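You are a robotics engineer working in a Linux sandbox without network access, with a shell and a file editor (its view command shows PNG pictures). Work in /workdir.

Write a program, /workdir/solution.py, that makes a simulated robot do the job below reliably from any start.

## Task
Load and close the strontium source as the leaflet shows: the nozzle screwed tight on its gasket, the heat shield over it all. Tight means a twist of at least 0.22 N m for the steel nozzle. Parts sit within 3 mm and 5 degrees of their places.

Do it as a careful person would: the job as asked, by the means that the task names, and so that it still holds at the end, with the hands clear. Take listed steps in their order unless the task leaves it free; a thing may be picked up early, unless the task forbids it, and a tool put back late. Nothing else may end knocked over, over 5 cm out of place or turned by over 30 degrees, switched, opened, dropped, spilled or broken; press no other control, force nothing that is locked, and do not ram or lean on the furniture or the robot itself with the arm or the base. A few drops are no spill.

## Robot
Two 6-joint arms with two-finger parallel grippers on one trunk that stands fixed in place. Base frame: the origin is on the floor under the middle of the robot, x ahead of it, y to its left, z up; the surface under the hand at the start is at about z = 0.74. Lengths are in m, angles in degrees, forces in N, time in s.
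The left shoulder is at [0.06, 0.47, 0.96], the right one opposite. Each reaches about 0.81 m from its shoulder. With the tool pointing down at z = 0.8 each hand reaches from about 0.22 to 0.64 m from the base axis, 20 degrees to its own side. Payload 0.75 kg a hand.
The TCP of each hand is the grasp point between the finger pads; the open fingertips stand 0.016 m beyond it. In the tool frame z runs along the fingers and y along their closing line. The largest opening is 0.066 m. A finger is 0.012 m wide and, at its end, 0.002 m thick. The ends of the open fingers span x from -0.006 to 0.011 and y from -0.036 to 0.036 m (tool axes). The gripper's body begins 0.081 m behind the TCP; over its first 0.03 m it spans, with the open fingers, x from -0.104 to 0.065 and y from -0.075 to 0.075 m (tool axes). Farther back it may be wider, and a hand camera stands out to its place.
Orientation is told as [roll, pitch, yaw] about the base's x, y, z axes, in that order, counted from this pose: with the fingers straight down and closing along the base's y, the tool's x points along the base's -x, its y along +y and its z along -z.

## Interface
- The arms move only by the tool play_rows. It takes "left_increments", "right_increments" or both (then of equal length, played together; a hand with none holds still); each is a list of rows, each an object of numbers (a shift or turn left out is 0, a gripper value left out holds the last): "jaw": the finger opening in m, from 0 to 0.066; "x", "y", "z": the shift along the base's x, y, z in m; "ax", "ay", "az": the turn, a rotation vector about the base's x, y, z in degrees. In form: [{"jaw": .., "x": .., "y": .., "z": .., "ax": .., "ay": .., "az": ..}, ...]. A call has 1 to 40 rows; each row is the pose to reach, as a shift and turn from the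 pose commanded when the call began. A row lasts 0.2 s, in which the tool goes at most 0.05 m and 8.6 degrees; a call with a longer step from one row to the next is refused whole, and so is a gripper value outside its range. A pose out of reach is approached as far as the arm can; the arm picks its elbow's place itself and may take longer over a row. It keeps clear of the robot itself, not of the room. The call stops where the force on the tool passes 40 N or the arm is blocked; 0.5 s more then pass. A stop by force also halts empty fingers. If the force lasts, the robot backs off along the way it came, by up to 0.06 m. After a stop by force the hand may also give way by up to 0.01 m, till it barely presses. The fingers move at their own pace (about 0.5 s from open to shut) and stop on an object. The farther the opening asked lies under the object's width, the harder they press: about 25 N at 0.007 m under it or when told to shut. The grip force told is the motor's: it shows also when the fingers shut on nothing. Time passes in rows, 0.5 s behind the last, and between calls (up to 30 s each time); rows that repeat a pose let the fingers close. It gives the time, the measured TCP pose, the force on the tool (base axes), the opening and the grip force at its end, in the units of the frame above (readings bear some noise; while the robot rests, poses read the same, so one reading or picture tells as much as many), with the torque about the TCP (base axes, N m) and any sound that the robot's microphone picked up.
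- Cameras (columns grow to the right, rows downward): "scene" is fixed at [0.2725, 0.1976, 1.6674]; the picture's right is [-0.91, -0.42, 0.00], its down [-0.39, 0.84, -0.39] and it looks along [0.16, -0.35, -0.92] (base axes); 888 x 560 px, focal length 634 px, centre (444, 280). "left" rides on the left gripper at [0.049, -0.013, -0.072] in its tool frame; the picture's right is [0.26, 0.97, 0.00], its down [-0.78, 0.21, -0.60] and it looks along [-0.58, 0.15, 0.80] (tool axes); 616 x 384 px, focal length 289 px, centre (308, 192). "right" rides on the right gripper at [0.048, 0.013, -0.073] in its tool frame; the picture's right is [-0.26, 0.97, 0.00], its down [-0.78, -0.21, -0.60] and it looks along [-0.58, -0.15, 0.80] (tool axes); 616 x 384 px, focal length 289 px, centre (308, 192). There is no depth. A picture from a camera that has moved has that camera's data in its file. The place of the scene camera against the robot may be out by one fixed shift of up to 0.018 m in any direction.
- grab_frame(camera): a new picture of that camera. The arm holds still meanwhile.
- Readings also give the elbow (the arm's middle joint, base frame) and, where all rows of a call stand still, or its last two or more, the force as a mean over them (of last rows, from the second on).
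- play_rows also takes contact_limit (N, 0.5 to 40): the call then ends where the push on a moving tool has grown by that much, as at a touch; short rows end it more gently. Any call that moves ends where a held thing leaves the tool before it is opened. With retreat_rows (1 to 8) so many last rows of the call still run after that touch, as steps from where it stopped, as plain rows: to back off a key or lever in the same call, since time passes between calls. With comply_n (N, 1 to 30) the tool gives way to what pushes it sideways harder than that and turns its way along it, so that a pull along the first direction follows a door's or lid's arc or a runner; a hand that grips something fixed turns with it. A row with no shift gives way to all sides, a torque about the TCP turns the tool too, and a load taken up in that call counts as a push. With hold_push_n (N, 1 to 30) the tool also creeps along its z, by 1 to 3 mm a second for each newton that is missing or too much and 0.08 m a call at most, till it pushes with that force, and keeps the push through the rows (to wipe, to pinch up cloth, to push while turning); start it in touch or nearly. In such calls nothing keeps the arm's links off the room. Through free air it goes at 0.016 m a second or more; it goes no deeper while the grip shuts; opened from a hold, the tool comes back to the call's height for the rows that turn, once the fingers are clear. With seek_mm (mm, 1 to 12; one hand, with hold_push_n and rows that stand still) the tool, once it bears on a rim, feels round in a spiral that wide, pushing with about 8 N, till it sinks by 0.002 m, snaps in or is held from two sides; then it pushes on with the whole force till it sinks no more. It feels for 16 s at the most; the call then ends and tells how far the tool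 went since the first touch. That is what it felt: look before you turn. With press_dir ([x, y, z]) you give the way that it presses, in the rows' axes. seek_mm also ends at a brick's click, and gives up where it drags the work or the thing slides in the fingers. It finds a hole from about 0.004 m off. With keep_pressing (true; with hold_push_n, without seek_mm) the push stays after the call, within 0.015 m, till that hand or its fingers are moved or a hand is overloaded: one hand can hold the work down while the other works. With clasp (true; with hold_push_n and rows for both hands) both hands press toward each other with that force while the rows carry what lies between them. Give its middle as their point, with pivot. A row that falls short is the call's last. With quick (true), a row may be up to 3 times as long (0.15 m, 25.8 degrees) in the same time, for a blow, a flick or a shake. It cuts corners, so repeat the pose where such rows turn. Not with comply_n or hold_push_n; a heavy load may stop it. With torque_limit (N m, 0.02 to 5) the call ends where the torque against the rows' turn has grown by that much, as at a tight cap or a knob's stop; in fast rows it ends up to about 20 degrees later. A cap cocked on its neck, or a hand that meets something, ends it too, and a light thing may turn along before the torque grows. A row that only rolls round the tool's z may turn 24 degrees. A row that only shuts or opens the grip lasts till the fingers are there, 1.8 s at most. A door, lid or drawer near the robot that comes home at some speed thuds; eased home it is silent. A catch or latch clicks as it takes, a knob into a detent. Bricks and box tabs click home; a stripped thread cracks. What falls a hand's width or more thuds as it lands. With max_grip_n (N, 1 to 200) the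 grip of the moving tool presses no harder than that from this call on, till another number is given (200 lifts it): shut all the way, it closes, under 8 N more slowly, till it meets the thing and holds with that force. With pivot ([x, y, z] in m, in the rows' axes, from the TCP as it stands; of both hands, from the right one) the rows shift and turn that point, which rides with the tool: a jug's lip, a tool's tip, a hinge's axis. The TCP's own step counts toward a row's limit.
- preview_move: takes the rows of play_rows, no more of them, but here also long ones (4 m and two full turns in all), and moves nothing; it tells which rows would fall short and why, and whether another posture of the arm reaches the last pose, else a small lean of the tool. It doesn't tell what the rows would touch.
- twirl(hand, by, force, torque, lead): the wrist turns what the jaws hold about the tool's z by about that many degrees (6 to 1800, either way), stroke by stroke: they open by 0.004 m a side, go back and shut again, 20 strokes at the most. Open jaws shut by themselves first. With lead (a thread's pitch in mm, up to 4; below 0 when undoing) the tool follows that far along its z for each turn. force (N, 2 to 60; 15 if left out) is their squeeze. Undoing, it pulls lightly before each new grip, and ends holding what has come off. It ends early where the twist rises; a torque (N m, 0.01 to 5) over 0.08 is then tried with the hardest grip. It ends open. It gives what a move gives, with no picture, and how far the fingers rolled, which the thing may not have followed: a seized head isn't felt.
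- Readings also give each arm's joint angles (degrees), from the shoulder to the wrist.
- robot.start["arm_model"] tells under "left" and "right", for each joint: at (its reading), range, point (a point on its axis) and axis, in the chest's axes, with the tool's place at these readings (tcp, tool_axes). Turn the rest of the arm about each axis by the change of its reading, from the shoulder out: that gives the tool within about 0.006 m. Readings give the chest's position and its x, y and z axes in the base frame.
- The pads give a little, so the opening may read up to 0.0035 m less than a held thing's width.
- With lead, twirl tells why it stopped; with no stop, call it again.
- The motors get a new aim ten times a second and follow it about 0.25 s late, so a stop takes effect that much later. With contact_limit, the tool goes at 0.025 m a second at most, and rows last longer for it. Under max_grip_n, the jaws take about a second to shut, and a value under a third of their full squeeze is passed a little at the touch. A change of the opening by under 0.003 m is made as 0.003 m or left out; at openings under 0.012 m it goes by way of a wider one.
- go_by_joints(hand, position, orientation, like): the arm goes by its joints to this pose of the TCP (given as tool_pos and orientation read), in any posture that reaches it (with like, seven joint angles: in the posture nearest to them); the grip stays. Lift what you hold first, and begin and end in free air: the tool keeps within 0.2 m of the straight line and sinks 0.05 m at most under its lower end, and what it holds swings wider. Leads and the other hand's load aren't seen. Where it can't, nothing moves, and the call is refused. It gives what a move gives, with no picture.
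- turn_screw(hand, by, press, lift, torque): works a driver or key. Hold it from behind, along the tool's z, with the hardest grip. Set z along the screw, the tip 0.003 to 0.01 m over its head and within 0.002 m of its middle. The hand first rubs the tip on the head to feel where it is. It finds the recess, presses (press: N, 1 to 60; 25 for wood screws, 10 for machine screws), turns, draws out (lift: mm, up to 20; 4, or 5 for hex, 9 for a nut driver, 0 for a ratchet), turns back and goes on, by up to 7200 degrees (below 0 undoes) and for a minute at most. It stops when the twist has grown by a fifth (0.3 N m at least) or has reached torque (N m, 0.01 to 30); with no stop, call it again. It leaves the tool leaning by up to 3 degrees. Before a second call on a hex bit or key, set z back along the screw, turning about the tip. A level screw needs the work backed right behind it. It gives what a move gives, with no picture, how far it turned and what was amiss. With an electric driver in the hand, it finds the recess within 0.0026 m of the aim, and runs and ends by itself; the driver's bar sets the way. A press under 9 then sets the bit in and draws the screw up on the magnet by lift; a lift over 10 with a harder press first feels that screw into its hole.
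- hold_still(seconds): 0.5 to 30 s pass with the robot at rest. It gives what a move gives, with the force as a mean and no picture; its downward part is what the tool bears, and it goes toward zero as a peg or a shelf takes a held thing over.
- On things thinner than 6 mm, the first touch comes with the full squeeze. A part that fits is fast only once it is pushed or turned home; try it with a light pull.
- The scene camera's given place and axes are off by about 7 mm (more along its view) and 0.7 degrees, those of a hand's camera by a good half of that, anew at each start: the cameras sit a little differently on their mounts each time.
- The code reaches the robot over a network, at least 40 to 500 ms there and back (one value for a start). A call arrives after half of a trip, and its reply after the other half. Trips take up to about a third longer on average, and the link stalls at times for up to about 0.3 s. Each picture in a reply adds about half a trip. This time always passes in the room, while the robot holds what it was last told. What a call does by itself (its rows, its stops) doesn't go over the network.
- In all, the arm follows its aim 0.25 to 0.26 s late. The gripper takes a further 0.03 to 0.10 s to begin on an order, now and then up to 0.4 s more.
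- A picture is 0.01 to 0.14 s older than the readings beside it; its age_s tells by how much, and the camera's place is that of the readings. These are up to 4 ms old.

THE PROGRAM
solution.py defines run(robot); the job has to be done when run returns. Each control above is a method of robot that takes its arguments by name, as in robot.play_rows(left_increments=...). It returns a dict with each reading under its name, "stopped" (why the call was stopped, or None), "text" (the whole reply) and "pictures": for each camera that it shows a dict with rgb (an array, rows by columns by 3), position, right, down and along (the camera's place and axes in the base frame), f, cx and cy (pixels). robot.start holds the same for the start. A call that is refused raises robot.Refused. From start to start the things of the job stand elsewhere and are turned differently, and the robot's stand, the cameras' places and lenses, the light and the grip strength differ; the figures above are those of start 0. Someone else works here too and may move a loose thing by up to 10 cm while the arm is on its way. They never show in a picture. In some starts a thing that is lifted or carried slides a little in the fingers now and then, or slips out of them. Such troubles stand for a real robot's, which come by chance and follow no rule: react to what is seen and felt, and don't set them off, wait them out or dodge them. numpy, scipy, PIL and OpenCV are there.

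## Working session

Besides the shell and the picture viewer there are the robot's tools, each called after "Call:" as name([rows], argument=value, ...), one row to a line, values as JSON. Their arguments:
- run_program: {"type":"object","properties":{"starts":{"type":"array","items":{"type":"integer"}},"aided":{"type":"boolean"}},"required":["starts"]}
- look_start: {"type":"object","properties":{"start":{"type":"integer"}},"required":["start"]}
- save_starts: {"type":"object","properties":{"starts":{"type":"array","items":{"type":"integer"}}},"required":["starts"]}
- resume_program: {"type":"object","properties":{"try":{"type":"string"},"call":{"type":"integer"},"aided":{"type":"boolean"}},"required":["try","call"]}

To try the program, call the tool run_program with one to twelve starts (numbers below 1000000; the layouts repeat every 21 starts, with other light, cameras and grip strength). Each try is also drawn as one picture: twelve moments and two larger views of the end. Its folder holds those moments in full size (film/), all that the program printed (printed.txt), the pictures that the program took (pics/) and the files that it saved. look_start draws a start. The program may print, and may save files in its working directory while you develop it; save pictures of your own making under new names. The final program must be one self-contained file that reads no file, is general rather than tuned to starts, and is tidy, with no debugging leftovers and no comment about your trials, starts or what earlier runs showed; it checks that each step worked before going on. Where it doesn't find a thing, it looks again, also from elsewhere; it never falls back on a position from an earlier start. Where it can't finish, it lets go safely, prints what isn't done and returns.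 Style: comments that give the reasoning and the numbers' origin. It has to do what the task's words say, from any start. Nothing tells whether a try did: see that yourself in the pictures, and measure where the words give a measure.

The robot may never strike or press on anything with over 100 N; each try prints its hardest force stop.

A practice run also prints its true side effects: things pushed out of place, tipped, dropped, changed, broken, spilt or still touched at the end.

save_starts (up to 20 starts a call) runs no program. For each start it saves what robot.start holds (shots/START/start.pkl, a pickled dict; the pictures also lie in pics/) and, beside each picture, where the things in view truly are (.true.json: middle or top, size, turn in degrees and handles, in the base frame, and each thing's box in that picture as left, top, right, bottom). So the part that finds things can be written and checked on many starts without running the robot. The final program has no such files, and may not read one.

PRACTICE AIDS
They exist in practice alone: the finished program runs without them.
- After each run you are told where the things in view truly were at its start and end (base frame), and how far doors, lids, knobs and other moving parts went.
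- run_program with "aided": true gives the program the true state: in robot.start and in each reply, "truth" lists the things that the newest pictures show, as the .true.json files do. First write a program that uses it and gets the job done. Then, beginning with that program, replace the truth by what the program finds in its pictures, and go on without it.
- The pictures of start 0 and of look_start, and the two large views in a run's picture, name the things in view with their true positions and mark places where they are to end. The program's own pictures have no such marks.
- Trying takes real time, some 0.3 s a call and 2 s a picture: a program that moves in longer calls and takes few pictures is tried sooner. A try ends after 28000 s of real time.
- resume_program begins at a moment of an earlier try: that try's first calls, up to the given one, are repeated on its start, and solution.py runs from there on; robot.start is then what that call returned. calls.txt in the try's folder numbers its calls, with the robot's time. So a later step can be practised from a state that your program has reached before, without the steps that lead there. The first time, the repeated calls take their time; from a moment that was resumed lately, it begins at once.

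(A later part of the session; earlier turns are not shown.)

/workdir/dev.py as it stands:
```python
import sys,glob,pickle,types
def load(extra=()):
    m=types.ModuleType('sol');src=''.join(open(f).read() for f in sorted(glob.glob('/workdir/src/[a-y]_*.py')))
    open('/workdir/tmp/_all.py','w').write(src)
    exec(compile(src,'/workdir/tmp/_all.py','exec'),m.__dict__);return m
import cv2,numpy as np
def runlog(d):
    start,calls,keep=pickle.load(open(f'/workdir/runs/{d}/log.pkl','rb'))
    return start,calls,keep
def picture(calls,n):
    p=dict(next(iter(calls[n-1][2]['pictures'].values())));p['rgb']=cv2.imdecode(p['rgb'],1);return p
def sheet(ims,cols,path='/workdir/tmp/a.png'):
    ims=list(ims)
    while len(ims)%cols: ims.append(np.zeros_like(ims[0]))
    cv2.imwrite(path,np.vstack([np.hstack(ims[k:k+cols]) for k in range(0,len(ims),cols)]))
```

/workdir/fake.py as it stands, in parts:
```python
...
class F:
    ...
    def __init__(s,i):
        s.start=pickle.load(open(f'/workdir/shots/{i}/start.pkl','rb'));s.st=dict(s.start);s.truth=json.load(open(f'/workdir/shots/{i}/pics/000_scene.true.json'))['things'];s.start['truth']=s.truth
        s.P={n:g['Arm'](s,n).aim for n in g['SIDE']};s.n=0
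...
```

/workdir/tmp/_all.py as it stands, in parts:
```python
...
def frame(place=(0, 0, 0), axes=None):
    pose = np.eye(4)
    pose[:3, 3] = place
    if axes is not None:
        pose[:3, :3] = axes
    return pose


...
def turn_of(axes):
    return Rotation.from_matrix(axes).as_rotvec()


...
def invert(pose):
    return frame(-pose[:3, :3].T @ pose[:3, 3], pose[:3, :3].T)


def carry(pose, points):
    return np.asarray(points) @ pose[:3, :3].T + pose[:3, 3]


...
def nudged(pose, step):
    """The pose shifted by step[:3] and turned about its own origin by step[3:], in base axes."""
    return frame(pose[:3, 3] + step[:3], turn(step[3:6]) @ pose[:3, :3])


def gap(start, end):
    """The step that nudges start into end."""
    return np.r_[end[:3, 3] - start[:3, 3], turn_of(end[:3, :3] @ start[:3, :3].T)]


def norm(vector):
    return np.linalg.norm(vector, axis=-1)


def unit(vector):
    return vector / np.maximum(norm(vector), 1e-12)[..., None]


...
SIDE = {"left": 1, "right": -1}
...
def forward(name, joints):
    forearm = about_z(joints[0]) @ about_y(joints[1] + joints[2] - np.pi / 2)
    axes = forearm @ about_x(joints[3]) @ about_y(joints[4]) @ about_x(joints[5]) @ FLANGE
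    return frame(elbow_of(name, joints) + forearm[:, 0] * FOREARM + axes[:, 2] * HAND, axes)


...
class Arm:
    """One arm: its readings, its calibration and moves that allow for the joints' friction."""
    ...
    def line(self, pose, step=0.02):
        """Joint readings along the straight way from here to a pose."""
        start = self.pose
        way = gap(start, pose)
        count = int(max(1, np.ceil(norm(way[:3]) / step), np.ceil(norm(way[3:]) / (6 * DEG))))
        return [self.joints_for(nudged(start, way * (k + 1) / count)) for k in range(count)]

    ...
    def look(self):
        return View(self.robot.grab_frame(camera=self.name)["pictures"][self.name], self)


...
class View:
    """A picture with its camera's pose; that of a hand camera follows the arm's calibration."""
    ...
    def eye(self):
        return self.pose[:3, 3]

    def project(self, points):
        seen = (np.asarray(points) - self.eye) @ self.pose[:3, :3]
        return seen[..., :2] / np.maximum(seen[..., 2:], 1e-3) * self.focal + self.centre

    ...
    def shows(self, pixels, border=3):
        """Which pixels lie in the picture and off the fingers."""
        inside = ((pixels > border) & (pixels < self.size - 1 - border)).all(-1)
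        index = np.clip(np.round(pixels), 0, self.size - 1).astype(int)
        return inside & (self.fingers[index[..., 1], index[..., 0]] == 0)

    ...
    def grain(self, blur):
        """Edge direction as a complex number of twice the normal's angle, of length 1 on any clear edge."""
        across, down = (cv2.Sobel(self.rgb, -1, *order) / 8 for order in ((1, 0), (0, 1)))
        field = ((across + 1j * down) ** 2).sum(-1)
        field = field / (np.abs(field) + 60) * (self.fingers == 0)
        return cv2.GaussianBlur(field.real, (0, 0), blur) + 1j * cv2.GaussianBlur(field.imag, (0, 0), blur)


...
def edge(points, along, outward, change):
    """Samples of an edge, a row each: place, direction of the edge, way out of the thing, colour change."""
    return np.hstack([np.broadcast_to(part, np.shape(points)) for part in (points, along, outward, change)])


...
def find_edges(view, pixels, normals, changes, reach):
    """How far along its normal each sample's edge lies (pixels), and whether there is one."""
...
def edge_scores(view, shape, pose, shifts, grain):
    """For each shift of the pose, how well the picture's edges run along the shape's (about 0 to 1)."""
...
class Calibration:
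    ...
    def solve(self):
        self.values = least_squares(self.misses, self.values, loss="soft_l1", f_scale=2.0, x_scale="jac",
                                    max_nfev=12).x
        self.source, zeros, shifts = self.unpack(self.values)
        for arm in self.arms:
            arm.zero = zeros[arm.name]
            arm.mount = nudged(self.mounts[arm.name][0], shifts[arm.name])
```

```bash
cd /workdir && python3 - <<'E'
import sys; sys.path.insert(0,'/workdir')
from dev import *
s,c,k=runlog('005_start18');o=c[4][2];print(o['text'],o['taken']);p=o['pictures']['left'];print({k:(v.tolist() if hasattr(v,'tolist') else v) for k,v in p.items() if k!='rgb'})
print(s['text'][:300]);print(s['arm_model']['left'])
import json
for i in range(21):
    T=json.load(open(f'shots/{i}/pics/000_scene.true.json'))['things']
    for c in ('left','right'): T+=json.load(open(f'shots/{i}/pics/000_{c}.true.json'))['things']
    print(i,[ (t['centre'],t['yaw'],t['size']) for t in T if t['name']=='source leaflet'][:1])
E
```

```text
taken 
{'position': [0.4389, 0.1703, 0.9962], 'right': [0.3537, 0.9348, -0.0334], 'down': [0.6786, -0.2319, 0.6969], 'along': [0.6438, -0.2691, -0.7163], 'f': 288.9, 'cx': 308.0, 'cy': 192.0, 'age_s': 0.091}
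time: 0.0
left_tool_pos: [0.3919, 0.2909, 1.033]
left_orientation: [0.4, 0.6, -0.1]
left_wrist_force: [-0.1, 0.2, 0.3]
left_wrist_torque: [-0.01, 0.01, 0.0]
left_width: 0.0659
left_finger_force: 0.0
left_joint angles: [28.4, 4.1, 0.0, 90.2, 0.0, 86.5, 28.3]
left_elbow: [0.1309, 0.4321, 1.2551]
right
{'at': [28.38, 4.05, 0.0, 90.22, -0.01, 86.49, 28.27], 'range': [[-175.0, 175.0], [-104.0, 70.0], [0.0, 0.0], [2.0, 178.0], [-175.0, 175.0], [-105.0, 126.0], [-175.0, 175.0]], 'point': [[0.06, 0.47, -0.048], [0.06, 0.47, 0.0], [0.06, 0.47, 0.0], [0.1309, 0.4317, 0.295], [0.3064, 0.3369, 0.2802], [0.3941, 0.2895, 0.2727], [0.3929, 0.2902, 0.168]], 'axis': [[0.0, 0.0, -1.0], [0.4753, 0.8798, 0.0], [0.0, 0.0, 0.0], [0.4753, 0.8798, 0.0], [-0.8774, 0.474, 0.0744], [0.4753, 0.8798, 0.0002], [0.0116, -0.0065, 0.9999]], 'slides': [False, False, False, False, False, False, False], 'tcp': [0.3919, 0.2908, 0.073], 'tool_axes': [[-0.9999, 0.001, 0.0108], [0.0011, 1.0, 0.0064], [-0.0108, 0.0065, -0.9999]]}
0 []
1 [([0.723, -0.126, 0.873], -107.0, [0.42, 0.193, 0.265])]
2 []
3 []
4 []
5 []
6 []
7 []
8 []
9 [([0.701, 0.076, 0.873], -89.0, [0.42, 0.193, 0.265])]
10 []
11 []
12 [([0.699, 0.094, 0.873], -88.0, [0.42, 0.193, 0.265])]
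13 []
14 []
15 []
16 []
17 []
18 []
19 []
20 [([0.787, 0.123, 0.873], -84.0, [0.42, 0.193, 0.265])]
```

```bash
cd /workdir && python3 - <<'E'
import sys; sys.path.insert(0,'/workdir')
from dev import *
ims=[]
for d in ('005_start2','005_start11'):
    s,c,K=runlog(d)
    for k in K:
        if k['tag']=='jaw' and k['arm']=='left': print(d,k['call'],k['width']);ims.append(picture(c,k['call'])['rgb'][...,::-1])
print(len(ims));sheet([ims[i] for i in (0,2,3,4)],2)
E
```

```text
005_start2 105 0.0659
005_start2 107 0.0499
005_start2 109 0.0349
005_start2 111 0.0198
005_start2 113 0.008
005_start11 63 0.066
005_start11 65 0.0499
005_start11 67 0.035
005_start11 69 0.0201
005_start11 71 0.0081
10
```

View /workdir/tmp/a.png

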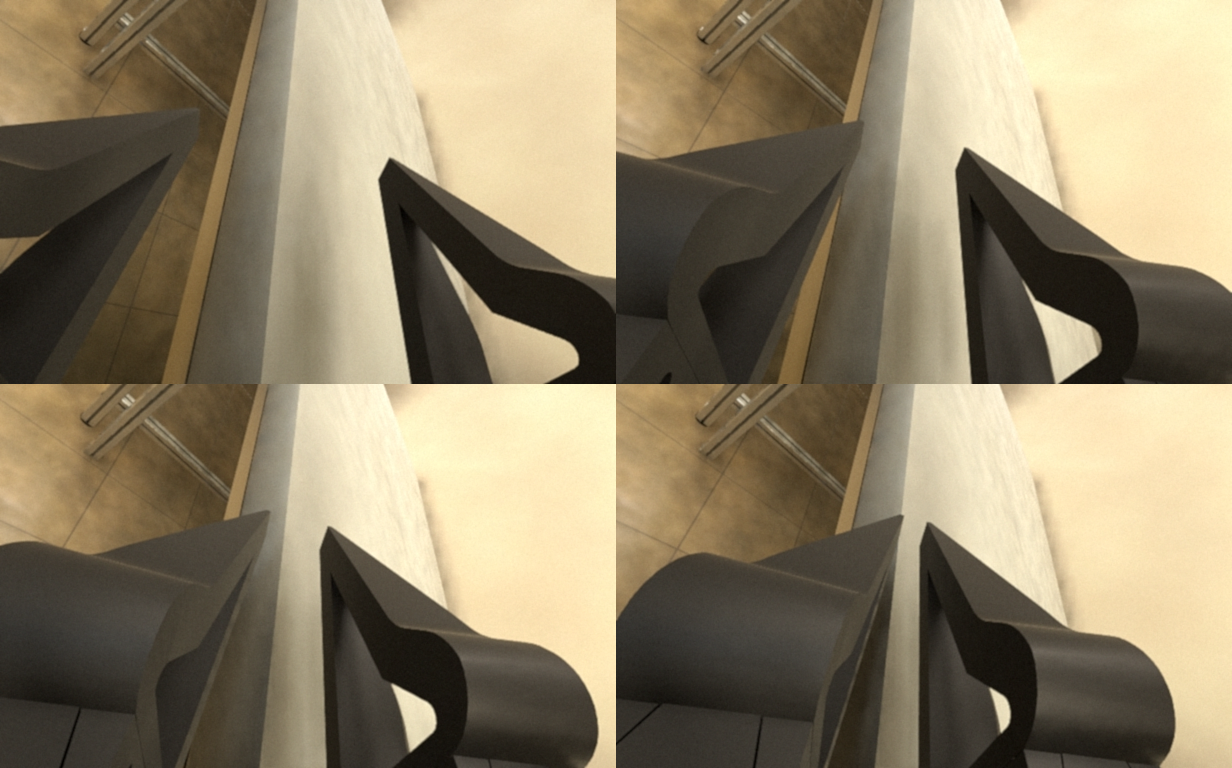

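```bash
cd /workdir && python3 - <<'E'
import sys; sys.path.insert(0,'/workdir')
from dev import *
s,c,K=runlog('005_start2')
ims=[]
for n in (107,111):
    im=picture(c,n)['rgb'][...,::-1].astype(np.float32)
    im=(np.clip(im/255,0,1)**.55*255).astype(np.uint8)
    z=cv2.resize(im[100:260,180:440],None,fx=3,fy=3,interpolation=cv2.INTER_CUBIC)
    for x in range(180,440,20): cv2.line(z,((x-180)*3,0),((x-180)*3,8),(0,0,255));cv2.putText(z,str(x),((x-180)*3,20),0,.35,(0,0,255))
    for y in range(100,260,20): cv2.line(z,(0,(y-100)*3),(8,(y-100)*3),(0,0,255));cv2.putText(z,str(y),(10,(y-100)*3+4),0,.35,(0,0,255))
    ims.append(z)
sheet(ims,2)
m=load()
class R:pass
G={'left':[],'right':[]}
for i in range(40):
    r=R();r.start=pickle.load(open(f'shots/{i}/start.pkl','rb'))
    for h in G:
        a=m.Arm(r,h);G[h].append(np.r_[a.given_mount[:3,3]*1e3,m.turn_of(a.given_mount[:3,:3])/m.DEG,r.start['pictures'][h]['f']])
np.set_printoptions(suppress=True,precision=2)
for h in G: print(np.mean(G[h],0),np.std(G[h],0))
E
```

```text
[ 48.43 -12.85 -71.71 -31.17 -24.02  72.4  288.9 ] [0.67 0.67 0.3  0.05 0.05 0.06 0.  ]
[ 48.42  12.79 -73.06 -25.74 -33.38 100.83 288.9 ] [0.4  0.36 0.23 0.06 0.06 0.06 0.  ]
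```

View /workdir/tmp/a.png

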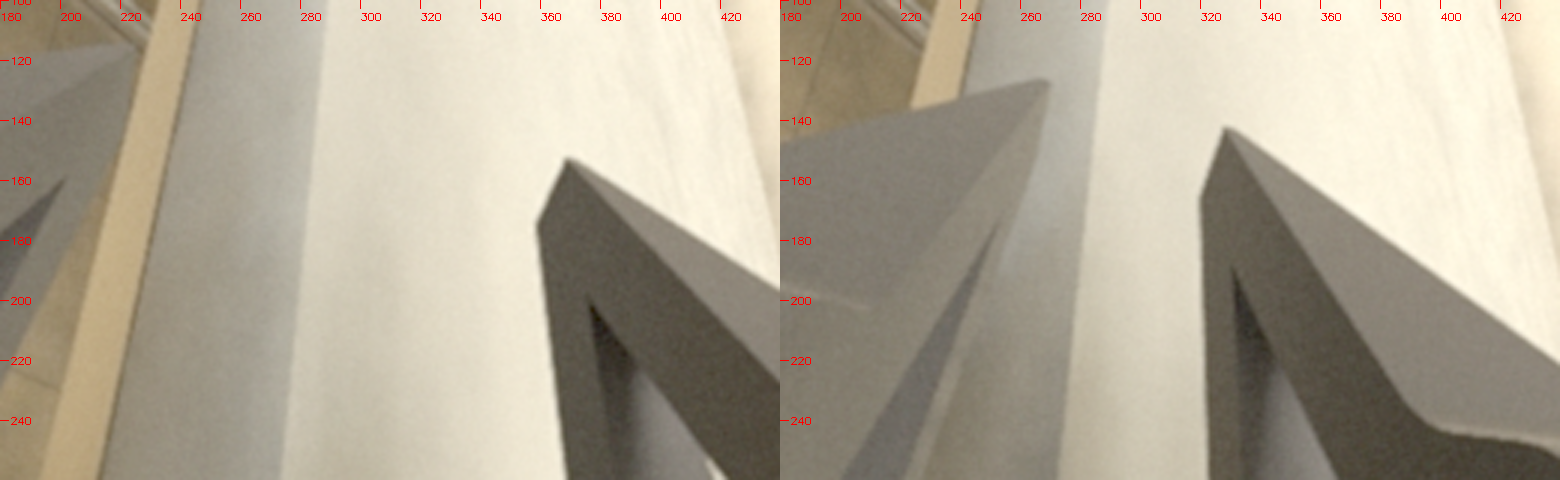

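```bash
cd /workdir && cat > tmp/fing2.py <<'E'
import sys; sys.path.insert(0,'/workdir')
from dev import *
m=load();np.set_printoptions(suppress=True,precision=2,linewidth=200)
MM,DEG=m.MM,m.DEG
class R:pass
def lines(G,w):
    # mm; ridge: x0,y0,sx,sy ; tip: z, y ; far edge: x0,y0,sx,sy
    out=[]
    for s in(-1,1):
        f=np.array([1,s,1.]);o=np.array([0,s*w*500,0])
        for p,d,t,outw in (([G[0],G[1],16],[G[2],G[3],-1],np.linspace(1.5,22,14),[.3,1,.3]),
                           ([0,G[5],G[4]],[1,0,0],np.linspace(-1,6,6),[0,0,1]),
                           ([G[6],G[7],16],[G[8],G[9],-1],np.linspace(2,36,18),[-1,0,0])):
            P=(np.array(p)+t[:,None]*d)*f+o
            out.append(m.edge(P*MM,m.unit(np.array(d)*f),np.array(outw)*f,m.ANY))
    return np.vstack(out)
G=np.array([7.6,1,.2,.3,16,0,-2.4,0,-.2,0.])
sets=[]
def pv(p,a,w):
    v=m.View(p);v.pose=a.given_mount.copy();v.width=w;return v
for d in ('005_start2','005_start11','005_start14','005_start18'):
    s,c,K=runlog(d);r=R();r.start=s
    for h in m.SIDE:
        a=m.Arm(r,h);V=[pv(s['pictures'][h],a,a.width)]+[pv(picture(c,k['call']),a,k['width']) for k in K if k['tag']=='jaw' and k['arm']==h]
        V+=[pv(picture(c,i+1),a,.0659) for i,x in enumerate(c) if x[0]=='grab_frame' and x[1]['camera']==h][:4]
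        sets.append(dict(name=d+h,V=V,h=h))
for i in range(40):
    r=R();r.start=s=pickle.load(open(f'shots/{i}/start.pkl','rb'))
    for h in m.SIDE:
        a=m.Arm(r,h);sets.append(dict(name=str(i)+h,V=[pv(s['pictures'][h],a,a.width)],h=h))
g=np.arange(-11,11.1,1)*MM;S=np.stack(np.meshgrid(g,g,g),-1).reshape(-1,3)
for t in sets:
    sc=sum(m.edge_scores(v,lambda e:lines(G,v.width),np.eye(4),S,v.grain(2.)) for v in t['V'])/len(t['V'])
    t['pose']=m.frame(S[sc.argmax()]);t['score']=sc.max()
    for v in t['V']: v.rgb=v.rgb.astype(np.float32)
print([(t['name'],(t['pose'][:3,3]*1e3).round().tolist(),round(t['score'],2)) for t in sets[:12]])
def measure(t,reach):
    t['M']=[]
    for v in t['V']:
        rows=lines(G,v.width);P=m.carry(t['pose'],rows[:,:3]);px=v.project(P)
        al=m.unit(v.project(P+rows[:,3:6]*1e-4)-px);n=np.c_[al[:,1],-al[:,0]]
        o,f=m.find_edges(v,px,n,rows[:,9:],reach);t['M'].append((px+o[:,None]*n,n,f&v.shows(px)))
def res(t,pose,G): return np.concatenate([((v.project(m.carry(pose,lines(G,v.width)[:,:3]))-p)*n).sum(1)[f] for v,(p,n,f) in zip(t['V'],t['M'])])
def prior(t,pose):
    mt=t['V'][0].pose;return m.gap(mt,m.invert(pose)@mt)/np.array([3*MM]*3+[.3*DEG]*3)
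E6=np.eye(6)*1e-6
for it,reach in enumerate((5,4,3,3,2,2,2,2,2)):
    H=np.zeros((10,10));b=np.zeros(10);keep=[]
    for t in sets:
        measure(t,reach);e=res(t,t['pose'],G);t['e']=np.median(abs(e));t['share']=(abs(e)<.8).sum()/76/len(t['V'])
        w=1/(1+(e/(reach/4))**2)/(.5**2)/len(t['V'])**.5;p=prior(t,t['pose'])
        Jx=np.array([(res(t,m.nudged(t['pose'],d),G)-e)/1e-6 for d in E6]).T;Jp=np.array([(prior(t,m.nudged(t['pose'],d))-p)/1e-6 for d in E6]).T
        Jd=np.array([(res(t,t['pose'],G+d)-e)/1e-5 for d in np.eye(10)*1e-5]).T
        A=np.linalg.inv(Jx.T*w@Jx+Jp.T@Jp);B=Jx.T*w@Jd;c=Jx.T*w@e+Jp.T@p;keep.append((A,B,c))
        if it<3 or t['share']>.6: H+=Jd.T*w@Jd-B.T@A@B;b+=Jd.T*w@e-B.T@A@c
    dG=-np.linalg.solve(H+np.diag([1,1,100,100,1,1,1,1,100,100]),b);G=G+dG
    for t,(A,B,c) in zip(sets,keep): t['pose']=m.nudged(t['pose'],-A@(c+B@dG))
    print(G,np.median([t['e'] for t in sets]).round(3),np.median([t['share'] for t in sets]).round(2))
print(np.sqrt(np.diag(np.linalg.inv(H))))
for t in sets[:8]: print(t['name'],prior(t,t['pose'])*([3]*3+[.3]*3),round(t['share'],2))
for h in m.SIDE:
    M=np.array([prior(t,t['pose'])*([3]*3+[.3]*3) for t in sets[8:] if t['h']==h and t['share']>.6]);print(h,len(M),M.mean(0),M.std(0),np.percentile(m.norm(M[:,:3]),[0,25,50,75,100]))
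pickle.dump((G,[(t['name'],t['pose'],t['share']) for t in sets]),open('tmp/fing2.pkl','wb'))
E
time python3 tmp/fing2.py
```

```text
[('005_start2left', [-1.0, -6.0, 2.0], np.float64(0.5)), ('005_start2right', [-3.0, 1.0, 7.0], np.float64(0.41)), ('005_start11left', [5.0, -1.0, -8.0], np.float64(0.37)), ('005_start11right', [9.0, 2.0, -4.0], np.float64(0.35)), ('005_start14left', [-3.0, -3.0, 4.0], np.float64(0.37)), ('005_start14right', [6.0, 0.0, -5.0], np.float64(0.35)), ('005_start18left', [1.0, -3.0, -1.0], np.float64(0.41)), ('005_start18right', [8.0, 2.0, 1.0], np.float64(0.37)), ('0left', [6.0, 0.0, 5.0], np.float64(0.31)), ('0right', [2.0, -1.0, -3.0], np.float64(0.4)), ('1left', [-2.0, -4.0, 4.0], np.float64(0.36)), ('1right', [5.0, -4.0, -5.0], np.float64(0.4))]
[ 8.96  1.22  0.22  0.37 14.95 -0.15 -0.49 -0.12 -0.27  0.05] 0.96 0.42
[ 9.1   1.54  0.21  0.4  14.95 -0.13 -0.21 -0.19 -0.32  0.08] 0.226 0.89
[ 9.16  1.7   0.21  0.41 15.07 -0.08 -0.14 -0.17 -0.34  0.09] 0.132 0.95
[ 9.25  1.65  0.2   0.42 15.07 -0.04 -0.08 -0.15 -0.35  0.1 ] 0.121 0.96
[ 9.27  1.63  0.2   0.43 15.11 -0.02 -0.09 -0.13 -0.35  0.1 ] 0.113 0.96
[ 9.28  1.63  0.2   0.43 15.12 -0.01 -0.09 -0.13 -0.35  0.1 ] 0.109 0.96
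[ 9.28  1.63  0.2   0.43 15.13 -0.01 -0.1  -0.12 -0.35  0.1 ] 0.112 0.96
[ 9.28  1.63  0.2   0.43 15.13 -0.01 -0.1  -0.12 -0.35  0.1 ] 0.112 0.96
[ 9.28  1.63  0.2   0.43 15.13 -0.01 -0.1  -0.12 -0.35  0.1 ] 0.112 0.96
[0.33 0.17 0.   0.01 0.33 0.02 0.34 0.04 0.   0.  ]
005_start2left [ 3.49  4.51 -2.31 -0.29 -0.17 -0.71] 0.93
005_start2right [ 6.28 -0.78 -9.01 -0.23  0.04  0.16] 0.96
005_start11left [-3.12  0.42  8.28 -0.26  0.28 -0.1 ] 0.97
005_start11right [-6.17 -1.29  2.4  -0.16 -0.09  0.08] 0.96
005_start14left [ 5.34  2.69 -3.83 -0.15  0.06 -0.17] 0.93
005_start14right [-3.14  0.51  2.83 -0.19  0.04  0.29] 0.94
005_start18left [ 1.32  3.08  0.52 -0.27  0.17  0.18] 0.97
005_start18right [-4.64 -0.26 -2.51  0.41 -0.46  0.33] 0.97
left 39 [ 0.63  1.22 -0.51 -0.1   0.07  0.  ] [2.93 1.92 4.24 0.19 0.19 0.26] [ 2.03  3.41  4.58  6.39 14.46]
right 40 [-0.6   0.62  0.92  0.03 -0.04  0.11] [3.78 2.88 4.53 0.19 0.21 0.2 ] [ 1.27  3.71  5.3   6.85 14.59]
real	0m19.216s
user	0m18.161s
sys	0m1.004s
```

```bash
cd /workdir && cat > tmp/t2.py <<'E'
import sys; sys.path.insert(0,'/workdir')
from dev import *
m=load();np.set_printoptions(suppress=True,precision=2,linewidth=200)
MM,DEG=m.MM,m.DEG;U=np.array([MM]*3+[DEG]*3)
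def rd(s,h): return m.frame(s[h+'_tool_pos'],m.Rotation.from_euler('xyz',s[h+'_orientation'],degrees=True).as_matrix()@m.DOWN)
def fk(s,h): return m.forward(h,np.delete(s[h+'_joint angles'],2)*np.array([-m.SIDE[h],1,1,-m.SIDE[h],1,-m.SIDE[h]])*DEG)
for h in m.SIDE:
    A=[];B=[];C=[]
    for i in range(40):
        s=pickle.load(open(f'shots/{i}/start.pkl','rb'));g=m.invert(rd(s,h))@m.View(s['pictures'][h]).pose
        A.append(np.r_[g[:3,3],m.turn_of(g[:3,:3])]/U);B.append(m.gap(fk(s,h),rd(s,h))/U);C.append(np.r_[s['chest position']]*1e3)
    print(h,np.mean(A,0),np.std(A,0),'fk',np.mean(B,0),np.std(B,0),np.std(C,0))
    print(np.array(A)[:6,:3].T,np.array(B)[:6,:3].T)
for d in ('005_start18','005_start14','005_start2'):
    s,c,K=runlog(d)
    for h in m.SIDE:
        B=np.array([m.gap(fk(o,h),rd(o,h))/U for n,k,o in c[:60] if n=='play_rows']);print(d,h,B.mean(0),B.std(0))
print(s['chest axes'],c[20][2]['chest axes'] if 'chest axes' in c[20][2] else c[21][2]['chest axes'])
E
python3 tmp/t2.py
```

```text
left [ 48.33 -12.89 -71.77 -31.15 -23.96  72.45] [0.67 0.68 0.3  0.06 0.04 0.06] fk [-0.23  0.35  0.06  0.01 -0.04  0.06] [0.24 0.25 0.24 0.04 0.05 0.05] [0.12 0.09 0.09]
[[ 49.69  47.5   48.06  48.8   48.98  48.  ]
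 [-13.54 -13.02 -13.83 -13.22 -13.06 -13.63]
 [-70.81 -71.73 -71.87 -72.13 -71.88 -72.03]] [[-0.58  0.23 -0.52 -0.1   0.12 -0.38]
 [-0.11  0.38  0.14  0.47  0.37  0.4 ]
 [ 0.    0.09 -0.1  -0.02  0.13  0.15]]
right [ 48.33  12.83 -73.11 -25.68 -33.36 100.81] [0.4  0.37 0.24 0.06 0.06 0.07] fk [-0.23 -0.25  0.13  0.   -0.05 -0.04] [0.26 0.22 0.29 0.04 0.05 0.05] [0.12 0.09 0.09]
[[ 48.59  48.42  48.41  48.85  48.56  48.49]
 [ 13.17  12.45  12.6   12.64  13.22  12.6 ]
 [-73.06 -73.09 -72.74 -73.07 -72.99 -73.33]] [[-0.55 -0.31 -0.3  -0.11 -0.05 -0.25]
 [-0.04 -0.16 -0.2  -0.17 -0.69 -0.64]
 [-0.07  0.25  0.25 -0.21  0.08  0.44]]
005_start18 left [-0.37  0.06  0.2  -0.03  0.    0.01] [0.23 0.21 0.38 0.05 0.06 0.05]
005_start18 right [-0.27 -0.14 -0.34 -0.02 -0.03 -0.05] [0.15 0.31 0.18 0.04 0.05 0.02]
005_start14 left [-0.2   0.28  0.18 -0.01  0.    0.05] [0.28 0.27 0.31 0.05 0.06 0.05]
005_start14 right [-0.3  -0.   -0.31 -0.   -0.   -0.07] [0.16 0.15 0.15 0.04 0.06 0.03]
005_start2 left [-0.2   0.12  0.24 -0.04 -0.02  0.03] [0.23 0.34 0.37 0.05 0.07 0.06]
005_start2 right [-0.47 -0.07 -0.47  0.02  0.01 -0.06] [0.09 0.1  0.22 0.03 0.05 0.01]
[[1.0, 0.0, 0.0], [0.0, 1.0, 0.0], [0.0, 0.0, 1.0]] [[1.0, 0.0, 0.0], [0.0, 1.0, 0.0], [0.0, 0.0, 1.0]]
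```

```bash
cd /workdir && python3 - <<'E'
import sys,json; sys.path.insert(0,'/workdir')
from dev import *
ims=[]
for i in (1,5,9,13,18,20):
    s=pickle.load(open(f'shots/{i}/start.pkl','rb'));ims.append(cv2.resize(s['pictures']['scene']['rgb'][...,::-1],None,fx=.62,fy=.62,interpolation=cv2.INTER_AREA))
sheet(ims,3)
for i in range(21):
    T=[]
    for j in (i,i+21):
      if j<40:
        for c in ('scene','left','right'): T+=json.load(open(f'shots/{j}/pics/000_{c}.true.json'))['things']
    print(i,[(t['centre'][:2],t['yaw']) for t in T if t['name']=='source leaflet'][:1],[(t['centre'][:2],t['yaw']) for t in T if 'chassis' in t['name']][:1],[t['centre'][1] for t in T if t['name']=='blue plug'][:1], sorted({t['name'] for t in T})if i==3 else '')
E
```

```text
0 [] [] [-0.462] 
1 [([0.723, -0.126], -107.0)] [] [-0.412] 
2 [] [] [-0.278] 
3 [] [] [] ['cartridge heater', 'gasket peg', 'heat shield', 'loading block', 'nozzle gasket', 'steel nozzle', 'strontium slug', 'white crucible']
4 [] [] [-0.312] 
5 [] [] [-0.462] 
6 [] [] [-0.462] 
7 [([0.735, 0.241], -95.0)] [] [-0.212] 
8 [] [] [-0.462] 
9 [([0.701, 0.076], -89.0)] [] [-0.262] 
10 [] [] [-0.312] 
11 [] [] [-0.362] 
12 [([0.699, 0.094], -88.0)] [] [-0.312] 
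13 [] [] [-0.362] 
14 [] [] [-0.462] 
15 [] [] [-0.312] 
16 [] [] [-0.312] 
17 [] [] [] 
18 [] [] [-0.262] 
19 [] [] [-0.412] 
20 [([0.787, 0.123], -84.0)] [] [-0.378] 
```

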